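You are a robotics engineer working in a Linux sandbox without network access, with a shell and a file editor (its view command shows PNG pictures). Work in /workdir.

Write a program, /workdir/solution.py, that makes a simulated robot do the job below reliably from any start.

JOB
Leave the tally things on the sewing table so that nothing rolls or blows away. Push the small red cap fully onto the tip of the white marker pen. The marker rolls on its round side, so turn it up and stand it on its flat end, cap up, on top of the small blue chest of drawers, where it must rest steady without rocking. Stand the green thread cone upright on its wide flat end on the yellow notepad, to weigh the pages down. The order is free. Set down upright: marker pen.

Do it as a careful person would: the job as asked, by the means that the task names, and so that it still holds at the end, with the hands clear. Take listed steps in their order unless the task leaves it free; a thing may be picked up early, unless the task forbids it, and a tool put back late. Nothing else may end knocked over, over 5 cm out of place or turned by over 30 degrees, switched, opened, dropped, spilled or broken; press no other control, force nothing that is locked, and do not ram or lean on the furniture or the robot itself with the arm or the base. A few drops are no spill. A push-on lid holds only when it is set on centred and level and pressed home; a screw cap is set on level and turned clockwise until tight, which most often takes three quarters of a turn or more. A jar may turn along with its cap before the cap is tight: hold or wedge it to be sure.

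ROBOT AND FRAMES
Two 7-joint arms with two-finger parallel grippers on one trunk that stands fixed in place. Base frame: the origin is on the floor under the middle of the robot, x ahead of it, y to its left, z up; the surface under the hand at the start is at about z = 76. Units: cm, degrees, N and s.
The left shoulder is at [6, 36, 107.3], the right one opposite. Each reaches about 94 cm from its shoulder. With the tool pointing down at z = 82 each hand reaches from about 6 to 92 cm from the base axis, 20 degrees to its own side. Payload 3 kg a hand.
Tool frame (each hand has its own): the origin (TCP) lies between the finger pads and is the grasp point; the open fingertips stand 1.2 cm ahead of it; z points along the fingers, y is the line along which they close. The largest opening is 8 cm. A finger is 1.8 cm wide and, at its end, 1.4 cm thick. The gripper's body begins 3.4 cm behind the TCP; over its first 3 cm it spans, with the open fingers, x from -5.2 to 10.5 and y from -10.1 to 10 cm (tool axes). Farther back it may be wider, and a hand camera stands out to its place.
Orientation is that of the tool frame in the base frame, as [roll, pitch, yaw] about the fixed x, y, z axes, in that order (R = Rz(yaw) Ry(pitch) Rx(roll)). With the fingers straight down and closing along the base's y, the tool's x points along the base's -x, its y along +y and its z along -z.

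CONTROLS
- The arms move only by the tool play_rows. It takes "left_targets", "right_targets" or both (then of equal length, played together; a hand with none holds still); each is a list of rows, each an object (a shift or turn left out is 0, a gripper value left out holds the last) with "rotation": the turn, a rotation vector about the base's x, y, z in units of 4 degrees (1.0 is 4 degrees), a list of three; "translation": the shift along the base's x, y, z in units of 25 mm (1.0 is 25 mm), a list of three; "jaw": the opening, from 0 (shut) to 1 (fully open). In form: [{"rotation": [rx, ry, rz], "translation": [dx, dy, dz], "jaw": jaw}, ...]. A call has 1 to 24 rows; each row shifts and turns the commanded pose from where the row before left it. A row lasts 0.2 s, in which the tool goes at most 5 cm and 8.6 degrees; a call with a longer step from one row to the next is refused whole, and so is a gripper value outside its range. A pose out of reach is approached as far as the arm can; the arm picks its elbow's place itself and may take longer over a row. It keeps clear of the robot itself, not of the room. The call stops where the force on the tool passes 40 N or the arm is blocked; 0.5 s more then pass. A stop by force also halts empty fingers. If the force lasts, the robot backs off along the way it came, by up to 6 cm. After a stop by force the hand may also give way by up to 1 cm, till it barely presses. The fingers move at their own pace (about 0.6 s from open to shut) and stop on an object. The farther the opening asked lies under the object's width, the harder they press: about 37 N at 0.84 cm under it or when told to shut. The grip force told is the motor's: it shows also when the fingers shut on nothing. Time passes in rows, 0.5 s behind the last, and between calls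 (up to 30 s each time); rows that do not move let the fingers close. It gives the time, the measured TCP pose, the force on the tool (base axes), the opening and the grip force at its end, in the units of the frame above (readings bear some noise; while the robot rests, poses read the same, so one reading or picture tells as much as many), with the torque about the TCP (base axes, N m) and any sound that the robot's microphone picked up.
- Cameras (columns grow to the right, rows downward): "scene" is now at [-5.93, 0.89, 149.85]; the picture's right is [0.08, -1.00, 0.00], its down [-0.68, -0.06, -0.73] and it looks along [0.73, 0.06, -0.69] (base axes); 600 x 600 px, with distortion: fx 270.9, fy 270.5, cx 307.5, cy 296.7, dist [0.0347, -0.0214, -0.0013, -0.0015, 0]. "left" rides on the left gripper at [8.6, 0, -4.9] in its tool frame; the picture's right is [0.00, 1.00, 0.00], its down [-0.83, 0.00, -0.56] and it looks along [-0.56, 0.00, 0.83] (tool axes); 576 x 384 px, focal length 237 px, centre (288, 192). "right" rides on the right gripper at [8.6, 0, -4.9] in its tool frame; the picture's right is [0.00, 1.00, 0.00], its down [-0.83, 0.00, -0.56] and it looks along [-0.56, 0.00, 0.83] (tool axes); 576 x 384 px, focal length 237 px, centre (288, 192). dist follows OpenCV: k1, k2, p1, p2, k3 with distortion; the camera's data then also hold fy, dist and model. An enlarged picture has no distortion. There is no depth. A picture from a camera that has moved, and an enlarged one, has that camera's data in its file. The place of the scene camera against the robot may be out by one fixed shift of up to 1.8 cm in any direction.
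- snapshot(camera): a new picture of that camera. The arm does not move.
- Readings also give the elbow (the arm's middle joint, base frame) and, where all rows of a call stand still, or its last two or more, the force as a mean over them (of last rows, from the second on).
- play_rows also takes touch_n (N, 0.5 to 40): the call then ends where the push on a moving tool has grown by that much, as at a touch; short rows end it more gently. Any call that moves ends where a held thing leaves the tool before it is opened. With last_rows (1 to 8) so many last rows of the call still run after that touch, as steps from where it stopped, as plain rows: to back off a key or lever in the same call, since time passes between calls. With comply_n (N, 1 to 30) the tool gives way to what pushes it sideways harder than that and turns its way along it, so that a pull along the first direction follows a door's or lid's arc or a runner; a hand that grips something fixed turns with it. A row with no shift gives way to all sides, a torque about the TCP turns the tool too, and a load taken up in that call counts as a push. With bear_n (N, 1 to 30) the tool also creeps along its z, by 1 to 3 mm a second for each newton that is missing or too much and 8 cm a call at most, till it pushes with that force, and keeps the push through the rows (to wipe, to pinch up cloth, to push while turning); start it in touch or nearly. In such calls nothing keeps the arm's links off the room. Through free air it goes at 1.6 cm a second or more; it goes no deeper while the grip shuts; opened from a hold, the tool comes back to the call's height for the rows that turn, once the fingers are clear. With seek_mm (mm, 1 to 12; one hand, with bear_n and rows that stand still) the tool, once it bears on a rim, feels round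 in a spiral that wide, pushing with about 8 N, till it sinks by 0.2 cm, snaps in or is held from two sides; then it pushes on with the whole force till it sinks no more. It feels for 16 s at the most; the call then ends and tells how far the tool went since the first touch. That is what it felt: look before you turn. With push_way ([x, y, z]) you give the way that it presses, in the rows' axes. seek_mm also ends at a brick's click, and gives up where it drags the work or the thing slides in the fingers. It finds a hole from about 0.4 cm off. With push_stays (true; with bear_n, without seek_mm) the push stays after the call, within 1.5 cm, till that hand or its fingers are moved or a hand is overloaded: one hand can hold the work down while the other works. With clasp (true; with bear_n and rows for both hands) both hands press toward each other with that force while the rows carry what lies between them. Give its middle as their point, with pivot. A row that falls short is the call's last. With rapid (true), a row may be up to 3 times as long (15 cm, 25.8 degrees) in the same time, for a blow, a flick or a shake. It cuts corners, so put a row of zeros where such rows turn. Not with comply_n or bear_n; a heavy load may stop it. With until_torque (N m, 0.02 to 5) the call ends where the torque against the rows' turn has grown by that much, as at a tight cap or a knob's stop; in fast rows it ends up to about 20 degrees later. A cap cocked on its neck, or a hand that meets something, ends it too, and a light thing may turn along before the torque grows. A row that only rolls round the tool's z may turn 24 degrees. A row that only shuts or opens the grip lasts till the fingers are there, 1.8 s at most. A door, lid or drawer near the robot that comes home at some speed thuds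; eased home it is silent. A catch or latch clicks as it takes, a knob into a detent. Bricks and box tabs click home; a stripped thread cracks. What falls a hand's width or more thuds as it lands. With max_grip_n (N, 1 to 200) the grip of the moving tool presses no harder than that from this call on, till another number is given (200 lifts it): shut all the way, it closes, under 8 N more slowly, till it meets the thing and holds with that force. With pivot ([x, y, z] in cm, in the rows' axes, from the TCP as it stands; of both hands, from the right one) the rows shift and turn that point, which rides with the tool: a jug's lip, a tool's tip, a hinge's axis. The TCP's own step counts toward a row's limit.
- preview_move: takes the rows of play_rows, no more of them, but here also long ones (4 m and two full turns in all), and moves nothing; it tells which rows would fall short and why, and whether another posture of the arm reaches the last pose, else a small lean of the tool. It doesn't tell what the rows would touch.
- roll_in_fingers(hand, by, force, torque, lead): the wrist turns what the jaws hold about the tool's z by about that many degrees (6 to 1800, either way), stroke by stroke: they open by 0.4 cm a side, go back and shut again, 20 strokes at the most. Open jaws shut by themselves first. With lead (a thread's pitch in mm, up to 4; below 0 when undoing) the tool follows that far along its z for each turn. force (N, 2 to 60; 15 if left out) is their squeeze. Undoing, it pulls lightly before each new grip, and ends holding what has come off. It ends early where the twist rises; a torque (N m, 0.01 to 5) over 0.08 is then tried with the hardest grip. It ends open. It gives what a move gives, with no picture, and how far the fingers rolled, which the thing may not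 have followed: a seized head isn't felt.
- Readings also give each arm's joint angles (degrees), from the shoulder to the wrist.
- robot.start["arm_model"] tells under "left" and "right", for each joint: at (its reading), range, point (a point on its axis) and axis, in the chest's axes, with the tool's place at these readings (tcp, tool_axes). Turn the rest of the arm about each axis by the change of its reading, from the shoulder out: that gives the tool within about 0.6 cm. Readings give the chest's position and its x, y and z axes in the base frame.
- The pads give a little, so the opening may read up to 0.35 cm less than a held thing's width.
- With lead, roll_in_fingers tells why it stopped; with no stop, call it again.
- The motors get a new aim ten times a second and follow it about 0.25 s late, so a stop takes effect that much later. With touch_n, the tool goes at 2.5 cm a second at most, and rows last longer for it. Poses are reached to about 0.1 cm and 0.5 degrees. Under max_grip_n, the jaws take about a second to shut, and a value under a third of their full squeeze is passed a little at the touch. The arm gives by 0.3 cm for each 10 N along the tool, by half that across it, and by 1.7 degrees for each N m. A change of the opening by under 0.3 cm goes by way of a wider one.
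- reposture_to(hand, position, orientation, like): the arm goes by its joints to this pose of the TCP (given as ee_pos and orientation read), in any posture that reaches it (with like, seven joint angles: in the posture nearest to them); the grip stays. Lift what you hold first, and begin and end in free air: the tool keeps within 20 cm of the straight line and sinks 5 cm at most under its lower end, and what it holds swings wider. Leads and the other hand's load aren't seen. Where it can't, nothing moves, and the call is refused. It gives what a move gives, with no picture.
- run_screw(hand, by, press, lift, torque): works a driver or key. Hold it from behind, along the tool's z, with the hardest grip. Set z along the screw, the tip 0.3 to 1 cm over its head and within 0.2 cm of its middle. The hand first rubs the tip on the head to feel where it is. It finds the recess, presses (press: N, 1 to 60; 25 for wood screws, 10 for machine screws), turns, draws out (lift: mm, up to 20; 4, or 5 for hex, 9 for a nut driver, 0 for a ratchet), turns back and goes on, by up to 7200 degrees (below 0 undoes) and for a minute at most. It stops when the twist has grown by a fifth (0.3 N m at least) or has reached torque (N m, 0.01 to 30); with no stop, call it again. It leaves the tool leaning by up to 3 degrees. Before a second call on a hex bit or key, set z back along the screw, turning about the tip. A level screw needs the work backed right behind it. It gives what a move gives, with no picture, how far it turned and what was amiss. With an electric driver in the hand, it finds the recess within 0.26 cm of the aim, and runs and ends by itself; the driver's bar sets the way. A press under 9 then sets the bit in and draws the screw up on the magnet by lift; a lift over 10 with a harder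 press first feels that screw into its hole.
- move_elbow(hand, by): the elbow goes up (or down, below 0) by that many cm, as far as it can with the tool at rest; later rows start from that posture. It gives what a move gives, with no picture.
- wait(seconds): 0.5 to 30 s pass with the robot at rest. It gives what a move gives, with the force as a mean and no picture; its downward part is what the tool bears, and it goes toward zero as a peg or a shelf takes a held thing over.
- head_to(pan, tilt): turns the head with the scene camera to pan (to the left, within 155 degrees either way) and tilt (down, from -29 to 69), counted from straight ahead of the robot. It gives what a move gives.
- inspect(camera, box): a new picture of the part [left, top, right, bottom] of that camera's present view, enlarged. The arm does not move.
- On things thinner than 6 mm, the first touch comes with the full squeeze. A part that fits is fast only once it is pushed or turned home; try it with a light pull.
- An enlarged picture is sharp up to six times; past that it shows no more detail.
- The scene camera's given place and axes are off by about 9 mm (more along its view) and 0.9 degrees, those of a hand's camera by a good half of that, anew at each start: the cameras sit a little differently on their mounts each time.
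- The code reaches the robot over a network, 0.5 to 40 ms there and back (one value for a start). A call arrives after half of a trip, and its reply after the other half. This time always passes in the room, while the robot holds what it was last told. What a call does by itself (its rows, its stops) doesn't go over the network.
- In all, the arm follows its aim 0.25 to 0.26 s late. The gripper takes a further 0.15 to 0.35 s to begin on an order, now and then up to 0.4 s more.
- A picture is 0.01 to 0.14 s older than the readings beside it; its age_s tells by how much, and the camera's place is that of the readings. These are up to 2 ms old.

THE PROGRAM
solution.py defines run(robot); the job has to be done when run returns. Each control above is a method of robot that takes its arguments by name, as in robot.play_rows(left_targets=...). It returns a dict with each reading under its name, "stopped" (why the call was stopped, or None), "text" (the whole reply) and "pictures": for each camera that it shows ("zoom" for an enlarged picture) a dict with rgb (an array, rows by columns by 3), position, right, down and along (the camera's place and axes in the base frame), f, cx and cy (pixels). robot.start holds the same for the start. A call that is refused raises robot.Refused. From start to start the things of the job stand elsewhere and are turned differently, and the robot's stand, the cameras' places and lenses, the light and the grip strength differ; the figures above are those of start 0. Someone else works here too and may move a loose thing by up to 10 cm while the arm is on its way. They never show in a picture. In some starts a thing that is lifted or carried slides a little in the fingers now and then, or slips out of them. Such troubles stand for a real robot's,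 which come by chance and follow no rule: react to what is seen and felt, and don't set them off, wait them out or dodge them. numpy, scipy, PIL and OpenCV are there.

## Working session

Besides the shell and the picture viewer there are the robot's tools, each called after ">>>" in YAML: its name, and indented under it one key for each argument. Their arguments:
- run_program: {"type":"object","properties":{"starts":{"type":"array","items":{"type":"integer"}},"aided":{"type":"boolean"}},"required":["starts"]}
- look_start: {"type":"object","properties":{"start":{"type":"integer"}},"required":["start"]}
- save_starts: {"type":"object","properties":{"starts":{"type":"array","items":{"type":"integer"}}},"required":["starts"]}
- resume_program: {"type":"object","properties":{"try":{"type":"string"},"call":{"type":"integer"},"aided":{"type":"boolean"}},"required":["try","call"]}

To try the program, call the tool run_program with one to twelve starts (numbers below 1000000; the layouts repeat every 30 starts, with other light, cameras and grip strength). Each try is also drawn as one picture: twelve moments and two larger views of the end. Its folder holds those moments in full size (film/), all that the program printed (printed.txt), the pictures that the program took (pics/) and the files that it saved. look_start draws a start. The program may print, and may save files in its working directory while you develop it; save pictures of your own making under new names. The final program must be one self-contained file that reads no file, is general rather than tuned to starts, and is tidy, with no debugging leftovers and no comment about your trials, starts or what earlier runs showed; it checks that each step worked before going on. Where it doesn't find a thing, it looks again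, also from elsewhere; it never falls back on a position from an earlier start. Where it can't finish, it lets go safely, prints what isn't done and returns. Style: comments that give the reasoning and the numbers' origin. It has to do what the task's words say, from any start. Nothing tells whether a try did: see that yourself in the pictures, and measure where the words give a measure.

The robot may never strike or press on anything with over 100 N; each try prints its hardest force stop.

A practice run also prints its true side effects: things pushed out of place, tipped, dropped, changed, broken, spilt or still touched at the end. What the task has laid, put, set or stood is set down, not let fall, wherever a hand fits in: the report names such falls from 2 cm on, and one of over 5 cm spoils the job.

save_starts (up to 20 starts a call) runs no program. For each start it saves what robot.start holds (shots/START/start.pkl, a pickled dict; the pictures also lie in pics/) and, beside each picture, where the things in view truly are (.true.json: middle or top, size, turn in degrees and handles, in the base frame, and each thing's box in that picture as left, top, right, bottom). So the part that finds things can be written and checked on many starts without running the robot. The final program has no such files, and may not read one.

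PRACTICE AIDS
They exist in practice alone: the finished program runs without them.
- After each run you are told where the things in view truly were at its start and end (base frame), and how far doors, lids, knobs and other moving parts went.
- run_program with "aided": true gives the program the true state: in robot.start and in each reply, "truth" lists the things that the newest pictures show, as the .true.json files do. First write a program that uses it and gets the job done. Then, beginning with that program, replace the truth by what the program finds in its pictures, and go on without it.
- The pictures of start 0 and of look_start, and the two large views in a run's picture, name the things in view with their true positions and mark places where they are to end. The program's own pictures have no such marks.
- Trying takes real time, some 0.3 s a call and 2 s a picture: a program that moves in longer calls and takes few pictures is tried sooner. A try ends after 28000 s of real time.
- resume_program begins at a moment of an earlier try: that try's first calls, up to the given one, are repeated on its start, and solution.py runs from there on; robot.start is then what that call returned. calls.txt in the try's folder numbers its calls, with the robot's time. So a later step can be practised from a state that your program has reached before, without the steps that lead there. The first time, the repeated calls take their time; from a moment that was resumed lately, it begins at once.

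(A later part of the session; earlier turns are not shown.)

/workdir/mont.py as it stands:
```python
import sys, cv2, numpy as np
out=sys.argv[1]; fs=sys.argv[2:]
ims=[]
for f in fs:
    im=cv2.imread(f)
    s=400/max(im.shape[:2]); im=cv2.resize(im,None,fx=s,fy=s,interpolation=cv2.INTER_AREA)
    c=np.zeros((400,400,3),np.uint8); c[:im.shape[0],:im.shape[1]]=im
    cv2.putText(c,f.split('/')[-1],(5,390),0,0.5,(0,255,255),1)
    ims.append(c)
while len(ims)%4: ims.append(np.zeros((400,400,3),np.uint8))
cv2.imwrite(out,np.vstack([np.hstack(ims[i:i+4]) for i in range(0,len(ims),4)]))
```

```bash
cd /workdir && sed -n 1,360p src/d_job.py
```

```text
# ----------------------------------------------------------------------------------- the job

GOOD_FIT = 0.33             # misfit; a right match leaves under 0.2, a wrong one mostly over 0.5
HOVER = 7.0                 # this far back from a grip the thing is in the middle of the picture
CLEAR_Z = 91.0              # with the TCP this high the fingers pass over cone, chest and standing pen
HEADINGS = np.arange(-240, 241, 15)
TILTS = (-45, -35, -25, -12, 0, 15, 30, 45, 60, 75)
LYING_TILTS = {-35: 8, -25: 0, -18: 0, -12: 0, -5: 0, 5: 8, 15: 12}     # with what speaks against each
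HOOK_LEAN = 22.0            # leaning so, the cap's low rim passes the neck's top before its high rim lands


@dataclass(frozen=True)
class Grip:
    """How a kind of thing is taken."""
    standing: dict          # heights on its axis to choose from when it stands, each with what speaks against it
    lying: dict             # the same when it lies
    width: float
    opening: float          # with which the fingers come to it
    askew: int              # the most by which this opening lets them come askew to it when it lies
    lift: float = 2.5       # how high over a surface it is carried

    def fits(self, opening):
        return 0.7 < opening / self.width < 1.4


# Standing things are taken high, so that their tops stay off the gripper's body. A lying one is
# taken near its middle, yet far enough from its foot for the hand to clear the table once it is level.
# The cone can slide 3.2 cm and still be held; it should then not yet catch on the pad.
GRIPS = {CONE: Grip({9.2: 0}, {7.0: 0, 8.5: 5}, 5.2, 8.0, 12, 4.2),
         PEN: Grip({7.0: 0}, {5.8: 0, 4.6: 2, 7.0: 12, 8.0: 20}, 1.7, 4.5, 36),
         CAP: Grip({2.5: 0, 3.3: 5}, {2.5: 0, 3.2: 3}, 1.8, 4.5, 36),
         CAPPED: Grip({11.25: 0}, {6.5: 0, 5.0: 3, 8.0: 3, 11.25: 10}, 1.7, 4.5, 36)}


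def settled(hold):
    """The pose of a thing in the tool once the flat pads have pushed it straight and to their middle."""
    axis = hold[:3, 2]
    on_axis = moved(hold, UP * (-hold[:3, 3] @ axis))
    turn = np.eye(4)
    turn[:3, :3] = Rotation.align_vectors([axis * (1, 0, 1)], [axis])[0].as_matrix()
    return pose(on_axis * (1, 0, 1)) @ turn @ pose(-on_axis) @ hold


def framing(shape, matrix, margin):
    """Points that a picture of a thing's coloured parts has to take in."""
    return surroundings(np.vstack(shape.coloured), matrix, margin)


class Job:
    def __init__(self, robot):
        self.link = Link(robot)
        self.arms = [Arm(name, self.link) for name in HANDS]
        self.scene = None
        self.loose = [CHEST, CONE, PAD, CAP, PEN]       # large things first: they hide the small ones
        self.tried = []                                 # the stances of all grips so far

    # Finding things

    def scene_view(self, picture=None):
        picture = picture or self.link.call("snapshot", camera="scene")["pictures"]["scene"]
        camera = np.eye(4)
        camera[:3] = np.c_[picture["right"], picture["down"], picture["along"], picture["position"]]
        return View(picture, camera, white_gains(picture))

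    def survey(self):
        pictures = self.link.robot.start["pictures"]
        hand_views = [arm.view_of(pictures[arm.name]) for arm in self.arms]
        views = hand_views + [self.scene_view(pictures["scene"])]
        table = find_table(views)
        for pan in (0, 45, -45, 90, -90):
            if table is None:
                self.link.call("head_to", pan=pan, tilt=45)
                views.append(self.scene_view())
                table = find_table(views)
        if table is None:
            raise Trouble("the table was not found")
        self.scene = Scene(table)
        for arm, other in zip(self.arms, self.arms[::-1]):
            arm.scene, arm.other = self.scene, other
        for arm, view in zip(self.arms, hand_views):
            self.look(arm, view)

    def look(self, arm, view=None):
        """Bring what is known of the loose things up to date with what a hand's camera shows."""
        scene, things = self.scene, self.scene.things
        view = view or arm.view_of(arm.snapshot())
        close_ups = {}

        def explains(shape, point):
            gap = view.project(moved(things[shape], shape.middle)) - view.project(point)
            return np.linalg.norm(gap) * view.depth(point) / view.f < 1.5

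        def close_up(point):
            pixel = tuple(view.project(point).round())
            if pixel not in close_ups:
                close_ups[pixel] = arm.view_of(arm.close_up(point + block(*[(-2.8, 2.8)] * 3)))
            return close_ups[pixel]

        for shape in self.loose:
            if shape is arm.load:
                continue
            known, lacking = scene.agreement(view, shape)
            unseen = shape in things and known == np.inf
            patches = scene.patches(view, shape)
            if shape.colour != "red":
                results = [scene.match(view, shape, *patch) for patch in patches]
            elif unseen or lacking < 0.5 or shape in things and any(explains(shape, point) for point, _ in patches):
                continue
            else:   # a few pixels wide in the whole picture, so each patch that may be it is enlarged
                results = [scene.match(close_up(point), shape, point, floor) for point, floor in patches
                           if not any(other.colour == "red" and explains(other, point) for other in things)]
            error, matrix = best(results)
            # What is known gives way only to a clearly better match.
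            if error < (0.08 if unseen else min(0.6 * known, GOOD_FIT)):
                things[shape] = matrix
            elif 0.55 < lacking < np.inf and view.depth(things[shape][:3, 3]) < 40:
                scene.forget(shape)     # it is gone; farther off, a pole could have hidden it

    def focus(self, arm, shape, picture=None):
        """Measure a thing from close by, where it is thought to be; forget it if it is not there."""
        matrix = self.scene.things.get(shape)
        if matrix is None:
            return False
        view = arm.view_of(picture or arm.close_up(framing(shape, matrix, 1.0)))
        point = moved(matrix, shape.middle)
        error, matrix = self.scene.match(view, shape, point, self.scene.floor(point))
        # The glossy table mirrors things and widens their outlines, so a match in the expected place may be poorer.
        if error < GOOD_FIT or error < 1.7 * GOOD_FIT and np.linalg.norm(moved(matrix, shape.middle) - point) < 0.4:
            self.scene.things[shape] = matrix
            return True
        self.scene.forget(shape)
        return False

    def nearest_arms(self, point):
        return sorted(self.arms, key=lambda arm: np.linalg.norm(arm.chain.points[0] - point))

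    def peer(self, point, side=0):
        """Look at a point from above, from a height at which the hand clears all loose things."""
        facing = heading_of(self.scene.table[:3, 0]) + side
        stances = np.array([(0, 0, 0, facing + turn, 0, tilt)
                            for tilt in (15, 0, 30, -15) for turn in (0, -25, 25, -50, 50)], float)
        for stance in stances:
            camera = tool_pose(stance) @ CAMERA_MOUNT
            sight = camera[:3, :3] @ (0, -0.1, 1)       # a little above the picture's middle, off the fingers
            stance[:3] = point + sight * (TABLE_Z + 27 + camera[2, 3] - point[2]) / sight[2] - camera[:3, 3]
        for arm in self.nearest_arms(point):
            costs = arm.cost(np.stack([np.tile(arm.aim, (len(stances), 1)), stances], 1), arm.reading("joint angles"),
                             8, self.scene.obstacles(), ends_only=True)[0] + np.arange(len(stances)) / 5
            if np.isfinite(costs).any():
                arm.travel(stances[np.argsort(costs)[:min(np.isfinite(costs).sum(), 4)]], 8.0)
                self.look(arm)
                return

    def likely_points(self, shape):
        """Where to look for a thing: where it last was, where the head sees its colour, then all over."""
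        if shape in self.scene.last_seen:
            yield self.scene.last_seen[shape][:3, 3], 0
        for point, _ in self.scene.patches(self.scene_view(), shape):
            yield point, 0
        for side in (0, -70, 70):
            for x, y in ((14, 22), (14, -24), (32, 22), (34, -24), (14, 4), (48, -20)):
                yield moved(self.scene.table, (x, y, 0)), side

    def need(self, shape):
        """The pose of a thing, after a search if it is not known."""
        if shape not in self.scene.things and any(arm.load for arm in self.arms):
            raise Trouble(f"the {shape.name} is out of sight, and a search needs empty hands")
        for point, side in self.likely_points(shape) if shape not in self.scene.things else ():
            try:
                self.peer(point, side)
            except Trouble as trouble:
                print(f"While looking for the {shape.name}: {trouble}.")
            if shape in self.scene.things:
                break
        if shape not in self.scene.things:
            raise Missing(f"the {shape.name} is nowhere to be seen on the table")
        return self.scene.things[shape]

    def check_hold(self, arm, picture=None):
        """Make sure that the load is still held, and measure how it now sits in the fingers."""
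        shape = arm.load
        if not GRIPS[shape].fits(arm.opening):
            raise Trouble(f"the {shape.name} is no longer in the fingers")
        for margin in (1.2, 5.0):
            view = arm.view_of(picture or arm.close_up(framing(shape, arm.pose @ arm.hold, margin)))
            error, hold = self.scene.match_held(view, shape, arm.pose, arm.hold)
            if error < GOOD_FIT:
                arm.hold = hold
                return
            picture = None
        raise Trouble(f"the {shape.name} does not show in the fingers as it should")

    # Choosing grips and places

    def grips(self, shape, matrix, to_stand):
        """Stances from which a thing can be gripped, what speaks against each, and where on it they grip."""
        grip = GRIPS[shape]
        facing = heading_of(matrix[:3, 2])
        if stands(matrix):
            choices = [(along, heading, tilt, cost) for along, cost in grip.standing.items()
                       for heading in HEADINGS for tilt in TILTS]
        elif to_stand:
            # The camera is on the side of its top, so that it still shows when the thing is turned up.
            # Where room is short the pads may close askew: they then turn the thing into line.
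            choices = [(along, facing + turn + askew, tilt, cost + abs(askew) / 2 + tilt_cost)
                       for along, cost in grip.lying.items() for tilt, tilt_cost in LYING_TILTS.items()
                       for turn in (-180, 180) for askew in range(-grip.askew, grip.askew + 1, 12)]
        else:
            # Only to move it, any grip of the wide open fingers will do; the cap even fits in lengthwise.
            most = {CONE: 15, CAP: 90}.get(shape, 60)
            askews = {heading: abs(wrapped(heading - facing, 180)) for heading in facing % 15 + HEADINGS}
            choices = [(along, heading, tilt, cost + (askew / 12) ** 2 + abs(tilt) / 8)
                       for at, cost in grip.lying.items() for along in (at, shape.height - at)
                       for tilt in TILTS for heading, askew in askews.items() if askew < most + 1]
        alongs, headings, tilts, costs = np.array(choices, float).T
        points = moved(matrix, np.outer(alongs, UP))
        if shape is CONE and not stands(matrix):    # taken at its axis, it would reach up to the gripper's body
            points[:, 2] += 0.6
        # The corners of the fingertips, 1.2 cm ahead and 0.9 cm aside, stay 0.2 cm off the surface.
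        lowest = 1.2 * np.cos(np.radians(tilts)) + 0.9 * np.abs(np.sin(np.radians(tilts)))
        points[:, 2] = np.maximum(points[:, 2], self.scene.floor(points[0]) + lowest + 0.2)
        stances = np.c_[points, headings, 0 * tilts, tilts]
        turns = tool_turns(stances)
        balls = local(matrix, HAND_BALLS[:, :3] @ np.swapaxes(turns, 1, 2) + points[:, None])
        gaps = np.min([prism.distance(balls) - HAND_BALLS[:, 3] for prism in shape.prisms], (0, 2))
        costs[gaps < 0.5] = np.inf
        for earlier in self.tried:      # if the thing is still there, a grip like that one did not lead on
            costs += 20 * ((np.linalg.norm(points - earlier[:3], axis=1) < 2)
                           & (np.abs(wrapped(headings - earlier[3])) < 10))
        if not stands(matrix):      # as it is turned into line, its ends should not push anything aside
            lines = np.cross(turns[..., 1], UP)
            lines *= np.sign(lines @ matrix[:3, 2:3])
            ends = points + lines * np.stack([-alongs, shape.height - alongs])[..., None]
            costs += 20 * np.maximum(RADIUS - self.scene.room(ends, skip=(shape,)).min(0), 0)
        elif shape in (CAP, CAPPED):
            # The clip meets a pad when it points some 35 degrees off the way along them, and its
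            # direction is seen to about 15 degrees.
            across = np.abs(turns[..., 1] @ matrix[:3, 0])
            costs += 3 * across + 25 * np.clip((across - 0.35) / 0.27, 0, 1) ** 2
        return stances, costs, alongs

    def reach(self, arm, origins, joints, stances, shape, opening, floor, hook=False):
        """The cost of working at each of some stances, coming from origins, and the joints there."""
        under = [base for base in (CHEST, PAD) if abs(TABLE_Z + base.height - floor) < 0.3]
        obstacles = self.scene.obstacles(skip=[shape, *under, *[PEN] * hook])
        away = drawn_back(stances, 1 if hook else HOVER)
        costs, joints = arm.cost(np.stack([np.broadcast_to(origins, away.shape), away], 1), joints,
                                 opening, obstacles, floor=floor, ends_only=True)
        free = np.isfinite(costs)
        if free.any():
            more, joints[free] = arm.cost(np.stack([away, stances], 1)[free], joints[free], opening, obstacles,
                                          floor=floor)
            costs[free] += more
        return costs, joints

    def places(self, arm, origin, joints, shape, hold, spots):
        """Stances that stand a held thing on one of spots [(foot, cost)], best first, with cost and joints."""
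        stances = np.array([upright(hold, np.zeros(3), heading) for heading in HEADINGS])
        stances = np.vstack([shifted(stances, np.tile(foot, (len(stances), 1))) for foot, _ in spots])
        foot = spots[0][0]
        hook = shape is CAP and PEN in self.scene.things and bool(np.linalg.norm(foot - self.neck_top()) < 3)
        floor = TABLE_Z if hook else foot[2]
        costs, joints = self.reach(arm, origin, joints, stances, shape, GRIPS[shape].opening, floor, hook)
        costs += np.repeat([cost for _, cost in spots], len(HEADINGS))
        order = np.argsort(costs)[:np.isfinite(costs).sum()]
        return stances[order], costs[order], joints[order]

    def plan(self, arm, shape, opening, stages):
        """Grips, best first, with which a thing can be stood at a spot of each stage in turn, and their costs.

        A stage is (spots, height of the thing's origin over the spot).
        """
        matrix = self.scene.things[shape]
        stances, costs, alongs = self.grips(shape, matrix, to_stand=bool(stages))
        floor = self.scene.floor(moved(matrix, shape.middle))
        more, joints = self.reach(arm, arm.aim, arm.reading("joint angles"), stances, shape, opening, floor)
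        costs += more
        totals, good = np.full(len(stances), np.inf), 0
        # Where a thing can be put depends on where and at what tilt it is gripped, not on the heading.
        while good < 10 and np.isfinite(costs).any():
            first = np.argmin(costs)
            origin, posture, onward = stances[first], joints[first], 0
            hold = settled(np.linalg.inv(tool_pose(origin)) @ matrix)
            for index, (spots, rise) in enumerate(stages):
                ends, end_costs, end_joints = self.places(arm, origin, posture, shape, hold @ pose(-UP * rise), spots)
                if not len(ends):
                    onward += 100 if index else np.inf      # after a first stage it can be taken anew
                    break
                origin, posture, onward = ends[0], end_joints[0], onward + end_costs[0]
            alike = (alongs == alongs[first]) & (stances[:, 5] == stances[first, 5])
            totals[alike], costs[alike] = costs[alike] + onward, np.inf
            good += onward < 100
        order = np.argsort(totals)[:min(np.isfinite(totals).sum(), 6)]
        return stances[order], totals[order]

    def spots_on(self, base):
        """The middle of the chest or pad, and places round it that are still well in from the edges."""
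        matrix, (half_x, half_y, _) = self.need(base), base.prisms[0].half
        offsets = [(x * (half_x - 6), y * (half_y - 6)) for x in (0, -1, 1) for y in (0, -1, 1)]
        return [(moved(matrix, (x, y, base.height)), 2.5 * np.hypot(x, y)) for x, y in offsets]

    def free_spots(self, shape, near, at_least=0.0):
        """Places on the table where a thing can stand with room round it: near a point, but that far from it."""
        grid = np.array([(x, y, 0) for x in range(5, 35, 2) for y in range(-35, 36, 2)], float)
        feet = moved(self.scene.table, grid)
        room = self.scene.room(feet + 5 * UP, skip=(shape, PAD))
        costs = 50 * np.exp(-room / 3) + 70 * np.exp(-self.scene.from_edge(feet) / 4)
        # The level hand needs room behind it, which the front of the table has; and a short way is a safe one.
        way = np.linalg.norm((feet - near)[:, :2], axis=1)
        costs += grid[:, 0] / 3 + way / 6 + (way / 8) ** 2
        for other in {CAP, PEN} & set(self.scene.things) - {shape}:     # the hand that takes either is 20 cm wide
            apart = np.linalg.norm((feet - moved(self.scene.things[other], other.middle))[:, :2], axis=1)
            costs += 10 * np.exp((12 - apart) / 2)
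        free, spots = (room > shape.prisms[0].radius + 2) & (way >= at_least), []
        for index in np.argsort(costs):
            foot = feet[index]
            distinct = all(np.linalg.norm(foot - other) > 4.5 for other, _ in spots)
            if free[index] and distinct and len(spots) < 10 and not self.scene.over(PAD, foot, -7):
                spots.append((foot, costs[index]))
        return spots

    def neck_top(self):
        return moved(self.need(PEN), UP * NECK_TOP)

    # Taking and setting down

    def approach(self, shape, opening, stages):
        """Bring a hand over a thing and see it from there; returns the arm and the stance of its grip."""
        watching, doubted = None, False
        for looks in range(6):
            onward = stages() if stages else []
            point = moved(self.need(shape), shape.middle)
            for arm in self.nearest_arms(point):
                grips, costs = self.plan(arm, shape, opening, onward)
                if len(grips):
                    break
            else:
                if watching or doubted:
                    raise Awkward(shape)
                self.scene.forget(shape)    # it may have been seen wrongly from afar
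                doubted = True
                continue
            # The hand stays high until it has looked, for things may have been moved meanwhile.
            stations = drawn_back(grips, HOVER)
            stations[:, 2] = np.maximum(stations[:, 2], CLEAR_Z)
            off = stations - arm.aim
            near = (np.linalg.norm(off[:, :3], axis=1) < 3) & (np.abs(off[:, 3:]).max(1) < 8)
            near &= costs <= costs[0] + 8 * looks       # at first only a grip about as good as the best will do
            if arm is watching and near.any():
                return arm, grips[near.argmax()]
            try:
                arm.travel(stations, opening)
            except Blocked:
                raise Awkward(shape) from None
            self.look(arm)
            watching = arm if self.focus(arm, shape) else None
        raise Trouble(f"the {shape.name} was never where the last look had shown it")

    def confirm(self, arm, shape):
        """Measure a thing afresh; returns by how much its place had to be put right."""
```

```bash
cd /workdir && sed -n 361,710p src/d_job.py
```

```text
        before = self.scene.things[shape]
        if self.focus(arm, shape):
            after = self.scene.things[shape]
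            shift = moved(after, shape.middle) - moved(before, shape.middle)
            if np.linalg.norm(shift) < 0.8 and after[:3, 2] @ before[:3, 2] > 0.99:
                return shift
        raise Trouble(f"the {shape.name} has been moved")

    def take(self, shape, stages=None):
        """Grip a thing in a way that suits the stages that stages() names, or else in any; returns the arm."""
        opening = GRIPS[shape].opening if stages else 8.0
        arm, grip = self.approach(shape, opening, stages)
        self.tried.append(grip)
        hover = drawn_back(grip, HOVER)
        arm.travel([hover])
        try:
            # The last look is from between the fingers, where it is the most exact. A stop takes effect
            # 0.25 s late, so the last bit, where the fingertips come near the table, is crept.
            for short, step in ((0.7, 0.5), (0, 0.1)):
                grip = shifted(grip, self.confirm(arm, shape))
                touched = arm.play([drawn_back(grip, short)], cm=step, touch_n=4)
                if touched and np.linalg.norm((arm.aim - grip)[:3]) > 0.4:
                    raise Trouble(f"the fingers touched something on their way to the {shape.name}")
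            arm.grip(0)
            if not (GRIPS[shape].fits(arm.opening) if stages else arm.opening > 1):
                raise Trouble(f"the fingers shut to {arm.opening:.1f} cm, which is not the {shape.name}'s width")
        except Trouble:
            arm.grip(opening)
            arm.play([hover], cm=1.0)
            raise
        arm.load, arm.hold = shape, settled(np.linalg.inv(arm.pose) @ self.scene.remove(shape))
        return arm

    def lift(self, arm):
        """Raise the load to the height at which it is carried, and see how it sits."""
        shape = arm.load
        for _ in range(4):
            points = np.vstack(shape.parts(arm.pose @ arm.hold))
            lack = self.scene.floor(points.mean(0)) + GRIPS[shape].lift - points[:, 2].min()
            if lack < 0.7:
                return
            if arm.barely_holds:    # it is all but down, so a fresh grip is safer than to go on
                self.give_up_load(arm)
                self.tried.clear()      # the grip itself was a good one
                raise Trouble(f"the {shape.name} slid to the fingertips")
            with suppress(Slid):
                arm.go([shifted(arm.aim, UP * lack)], cm=1.0)
            self.check_hold(arm)

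    def bring(self, arm, spots, height):
        """Carry the load to that height over the best of the spots; returns the spot."""
        # The cone tapers, but all that tells of a slide along cap or barrel is a twitch of the reading.
        give = 0.15 if arm.load is CONE else 0.025
        for _ in range(6):
            stances = self.places(arm, arm.aim, arm.reading("joint angles"), arm.load, arm.hold, spots)[0][:8]
            if not len(stances):
                break
            try:
                chosen = stances[arm.travel([shifted(stance, UP * height) for stance in stances], give=give)]
                return moved(tool_pose(chosen), arm.hold[:3, 3])
            except Slid:
                self.check_hold(arm)
                self.lift(arm)
        raise Trouble(f"the {arm.name} hand cannot bring the {arm.load.name} to its place")

    def set_down(self, arm, spots):
        """Stand the load upright on one of the spots that spots() names, let go and draw back."""
        shape = arm.load
        for _ in range(5):
            foot = self.bring(arm, spots(), GRIPS[shape].lift)
            self.check_hold(arm)
            self.look(arm)
            if min(np.linalg.norm(foot - other) for other, _ in spots()) > 1.5:     # the place has been moved
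                continue
            try:
                arm.go([upright(arm.hold, foot + UP * 2.0, arm.aim[3])], cm=0.7, degrees=3)
                if not arm.play([upright(arm.hold, foot - UP * 1.2, arm.aim[3])], cm=0.15, touch_n=2):
                    raise Trouble(f"the {shape.name} met no surface where it was to stand")
                return self.let_go(arm, foot)
            except Slid:
                self.check_hold(arm)
                self.lift(arm)
        raise Trouble(f"the {shape.name} did not come to stand on its place")

    def let_go(self, arm, foot):
        """Release a load that stands on the point foot, draw back and see that it stays standing."""
        shape = arm.load
        self.scene.things[shape] = pose(foot)
        arm.load = arm.hold = None
        # Loosened first, the fingers still hem it in while it settles on its foot.
        arm.grip(arm.opening + 0.6)
        arm.grip(GRIPS[shape].opening)
        arm.go([drawn_back(arm.aim, HOVER)], cm=1.0)
        self.look(arm)
        if not self.focus(arm, shape) or not stands(self.scene.things[shape]):
            raise Trouble(f"the {shape.name} does not stand where it was set down")

    def give_up_load(self, arm):
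        """Lower whatever is between the fingers until it bears on something, let go and rise."""
        arm.grip(0)     # fingers that have just lost a thing take a moment to meet
        drop = arm.aim[2] - self.scene.floor(arm.aim[:3]) - 1.5
        if arm.opening > 0.5 and drop > 0 and arm.reading("mean force")[2] < 0.8:      # more, and it bears already
            with suppress(Trouble):
                arm.play([shifted(arm.aim, -UP * drop)], cm=0.15, touch_n=2)
        self.scene.last_seen[arm.load] = pose((*arm.aim[:2], self.scene.floor(arm.aim[:3])))
        arm.load = arm.hold = None
        arm.grip(min(arm.opening + 2.8, 8))
        arm.go([shifted(arm.aim, UP * np.clip(CLEAR_Z - arm.aim[2], 4, 12))], cm=0.5, touch_n=4)
        self.look(arm)

    # Capping

    def line_up(self, arm):
        """Hold the cap over the pen, and measure both in one picture, so that camera errors cancel."""
        for _ in range(4):
            if not stands(self.need(PEN)):
                raise Trouble("the pen is no longer standing")
            # It comes in so high that it would pass over the nib even if it had slid unnoticed.
            top = self.bring(arm, [(self.neck_top(), 0)], 4.3)
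            self.check_hold(arm)
            # A tilted hand looks down along the cap, which then hides the neck: it is held just so far
            # beyond the pen that the lines of sight past its clip clear the neck, 2.5 to 5.5 cm under it.
            x, _, z = (tool_pose(upright(arm.hold, np.zeros(3), 0)) @ arm.mount)[:3, 3]
            hidden_from = min(x - (1.3 + x) * (z + below) / max(z - rim, 0.1)
                              for rim in (0, CAP_HEIGHT) for below in (2.5, 5.5))
            mouth = moved(pose(top, "Z", arm.aim[3]), (max(0.6 - hidden_from, 0), 0, 3.0))
            with suppress(Slid):
                arm.travel([upright(arm.hold, mouth, arm.aim[3])])
            self.look(arm)
            if PEN in self.scene.things:
                picture = arm.close_up(np.vstack([framing(PEN, self.scene.things[PEN], 0.5),
                                                  framing(CAP, arm.pose @ arm.hold, 0.5)]))
                self.check_hold(arm, picture)
                if self.focus(arm, PEN, picture) and np.linalg.norm(self.neck_top() - top) < 1.0:
                    return
        raise Trouble("the cap could not be lined up with the pen")

    def slip_on(self, arm):
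        """Get the cap's mouth 1 cm down over the neck; returns whether it went.

        The bore is only some 0.3 mm wider than the neck. If a straight try lands on the neck, the
        cap is leaned, its low rim is hooked round the neck, and it is straightened as it sinks.
        """
        top, heading = self.neck_top(), arm.aim[3]

        def at(rise, aside=0.0, lean=0.0):
            stance = upright(arm.hold, np.zeros(3), heading) + (0, 0, 0, 0, 0, lean)
            mouth = top + moved(pose((0, 0, 0), "Z", heading), (aside, 0, rise))
            return shifted(stance, mouth - moved(tool_pose(stance), arm.hold[:3, 3]))

        def feel(*stances):
            return arm.play(stances, cm=0.15, degrees=3, touch_n=3)

        def mouth_height():
            return moved(arm.pose, arm.hold[:3, 3])[2] - top[2]

        arm.go([at(3.0), at(1.6)], cm=0.7)
        if not feel(at(-1.0)):
            return True
        if mouth_height() < 0.55:    # higher up it stands on the nib, too far off for the hook
            top[2] += mouth_height()
            ways = np.array([[at(0.55), at(0.5, 0.25 * side, HOOK_LEAN * side)] for side in (1, -1)])
            costs = arm.cost(ways, arm.reading("joint angles"), arm.opening, self.scene.obstacles(skip=(PEN,)))[0]
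            side = (1, -1)[np.argmin(costs)]
            lean = HOOK_LEAN * side
            arm.go([at(0.55)])
            if np.isfinite(costs.min()):
                feel(at(0.5, 0.25 * side, lean), at(0.1, 0.25 * side, lean), at(0, -0.3 * side, lean),
                     at(-0.25, -0.3 * side), at(-1.0))
            if mouth_height() < -0.8:
                return True
        arm.go([shifted(arm.aim, UP * 0.6), at(1.6), at(3.0)], cm=0.5, degrees=4)
        return False

    def press_home(self, arm):
        """Push the cap down, with the table bearing the pen; returns whether it is heard or seen to be home."""
        for force in (22, 30):
            reply = self.link.call("play_rows", **{arm.name + "_targets": [{}] * 24}, bear_n=force, push_way=[0, 0, -1])
            arm.aim = arm.stance
            if "snap" in reply["text"]:
                return True
        self.check_hold(arm)
        if moved(arm.pose, arm.hold[:3, 3])[2] < self.scene.things[PEN][2, 3] + BARREL_TOP + 0.1:
            return True
        arm.go([shifted(arm.aim, UP * 5.5)], cm=0.5)
        return False

    def cap_pen(self):
        """Cap the standing pen and carry it by its cap on to the chest."""
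        arm = self.take(CAP, lambda: [([(self.neck_top(), 0)], 0), (self.spots_on(CHEST), BARREL_TOP)])
        self.lift(arm)
        for _ in range(3):      # after that a fresh grip has the better chance
            self.line_up(arm)
            if self.slip_on(arm) and self.press_home(arm):
                break
        else:
            raise Trouble("the cap would not go home on the pen")
        foot = self.scene.remove(PEN)[:3, 3]
        self.loose = [CHEST, CONE, PAD, CAPPED]
        arm.load, arm.hold = CAPPED, arm.hold @ pose(-UP * BARREL_TOP)
        if arm.barely_holds:    # it is then taken anew
            self.let_go(arm, foot)
        else:
            self.lift(arm)
            self.set_down(arm, lambda: self.spots_on(CHEST))

    # The two errands

    def stands_on(self, shape, base):
        matrix = self.need(shape)
        self.need(base)
        return (stands(matrix) and self.scene.over(base, matrix[:3, 3], 3.5)
                and abs(matrix[2, 3] - TABLE_Z - base.height) < 1)

    def transfer(self, shape, spots):
        arm = self.take(shape, lambda: [(spots(), 0)])
        self.lift(arm)
        self.set_down(arm, spots)

    def stand_on_table(self, shape, at_least=0.0):
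        near = moved(self.need(shape), shape.middle)
        self.transfer(shape, lambda: self.free_spots(shape, near, at_least))

    def lay_anew(self, shape):
        """Take a lying thing in any grip and lay it in a free place, where it can be turned up."""
        near = moved(self.need(shape), shape.middle)
        arm = self.take(shape)
        arm.go([shifted(arm.aim, UP * 2.5)], cm=1.0)
        goals, costs = [], []
        for (foot, cost), heading in product(self.free_spots(shape, near, at_least=8.0), HEADINGS):
            goal = np.r_[arm.aim[:3], heading, arm.aim[4:]]
            there = tool_pose(goal) @ arm.hold
            goals.append(shifted(goal, (foot - moved(there, UP * shape.height / 2)) * (1, 1, 0)))
            # Its top should point at the robot, but some 35 degrees aside, or the wrist would be straight.
            costs.append(cost + abs(abs(heading_of(-there[:3, 2] @ self.scene.table[:3, :3])) - 35) / 3)
        goals = np.reshape(goals, (-1, 6))
        costs += self.reach(arm, arm.aim, arm.reading("joint angles"), goals, shape, 8.0, TABLE_Z)[0]
        order = np.argsort(costs)[:min(np.isfinite(costs).sum(), 12)]
        for index in order:     # how well it could be turned up from each of the likeliest places
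            self.scene.things[shape] = there = tool_pose(shifted(goals[index], -UP * 2.5)) @ arm.hold
            onward = [(self.free_spots(shape, moved(there, shape.middle)), 0)]
            costs[index] += self.plan(arm, shape, GRIPS[shape].opening, onward)[1].min(initial=200)
            self.scene.remove(shape)
        arm.travel(goals[order[np.argsort(costs[order])]])
        self.give_up_load(arm)

    def make_way(self, shape):
        """What cannot go in one move may go in two or three; and cap and pen may hem each other in."""
        lies = not stands(self.need(shape))
        if lies or shape is not CAP:
            with suppress(Awkward):
                return self.stand_on_table(shape, at_least=8.0)
        if lies:
            with suppress(Awkward):
                return self.lay_anew(shape)
        if shape in (CAP, PEN):
            self.stand_on_table(PEN if shape is CAP else CAP, at_least=8.0)

    def cone_step(self):
        """Do the next thing for the cone; returns True if nothing was left to do."""
        if self.stands_on(CONE, PAD):
            return True
        self.transfer(CONE, lambda: self.spots_on(PAD))
        return False

    def marker_step(self):
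        """Do the next thing for the marker; returns True if nothing was left to do."""
        if CAPPED in self.loose:
            if self.stands_on(CAPPED, CHEST):
                return True
            self.transfer(CAPPED, lambda: self.spots_on(CHEST))
        else:
            self.need(CAP)
            self.need(CHEST)
            if stands(self.need(PEN)):
                self.cap_pen()
            else:
                self.stand_on_table(PEN)
        return False

    def recover(self):
        """After trouble: stand what is still held on the table, or else let it go gently."""
        for arm in self.arms:
            shape = arm.load
            if shape:
                with suppress(Trouble):
                    self.check_hold(arm)
                    self.set_down(arm, lambda: self.free_spots(shape, arm.aim[:3]))
            if arm.load:
                with suppress(Trouble):
                    self.give_up_load(arm)

    def park(self, arm):
        """Take a hand back to a little over where it began, if there is a free way."""
        if np.linalg.norm((arm.aim - arm.home)[:2]) > 1:
            with suppress(Trouble):
                arm.travel([shifted(arm.home, UP * rise) for rise in (3, 8, 14)], 8.0)
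                self.look(arm)

    def attempt(self, step):
        """Repeat an errand's step until nothing is left to do; returns whether that was reached."""
        setbacks, awkward = Counter(), None
        for _ in range(16):
            try:
                if awkward:
                    self.make_way(awkward)
                elif step():
                    return True
                awkward = None
            except Trouble as trouble:
                print(f"Setback: {trouble}.")
                self.recover()
                setbacks[str(trouble)] += 1
                if isinstance(trouble, Missing) or setbacks[str(trouble)] > 3:
                    break
                awkward = trouble.shape if isinstance(trouble, Awkward) and not awkward else None
        return False

    def run(self):
        """Do the job; returns what is not done."""
        self.survey()
        errands = [(self.cone_step, "the cone does not stand on the notepad"),
                   (self.marker_step, "the marker does not stand capped on the chest")]
        # The standing marker is easily upset, so it comes last. But where the cone is far from both
        # hands, one arm must reach round the thread stand for it, and is badly posed for fine work after.
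        with suppress(Missing):
            if all(np.linalg.norm((self.need(CONE)[:3, 3] - arm.home[:3])[:2]) > 40 for arm in self.arms):
                errands.reverse()
        for _ in range(2):      # the second round sees to what was undone in the meantime
            undone = []
            for step, text in errands:
                if not self.attempt(step):
                    undone.append(text)
                for arm in self.arms:
                    self.park(arm)
        return undone


def run(robot):
    try:
        undone = Job(robot).run()
    except Trouble as trouble:
        undone = [str(trouble), "neither the cone nor the marker has been put away"]
    print("Not done: " + "; ".join(undone) + "." if undone else "Done.")
```

```bash
cd /workdir && P=runs/036_start1004/pics; python3 mont.py /tmp/m1004.png $P/085_zoom.png $P/095_zoom.png $P/104_left.png $P/105_zoom.png $P/108_left.png $P/113_left.png $P/154_left.png $P/163_left.png; cat runs/036_start1004/printed.txt
```

```text
Done.
```

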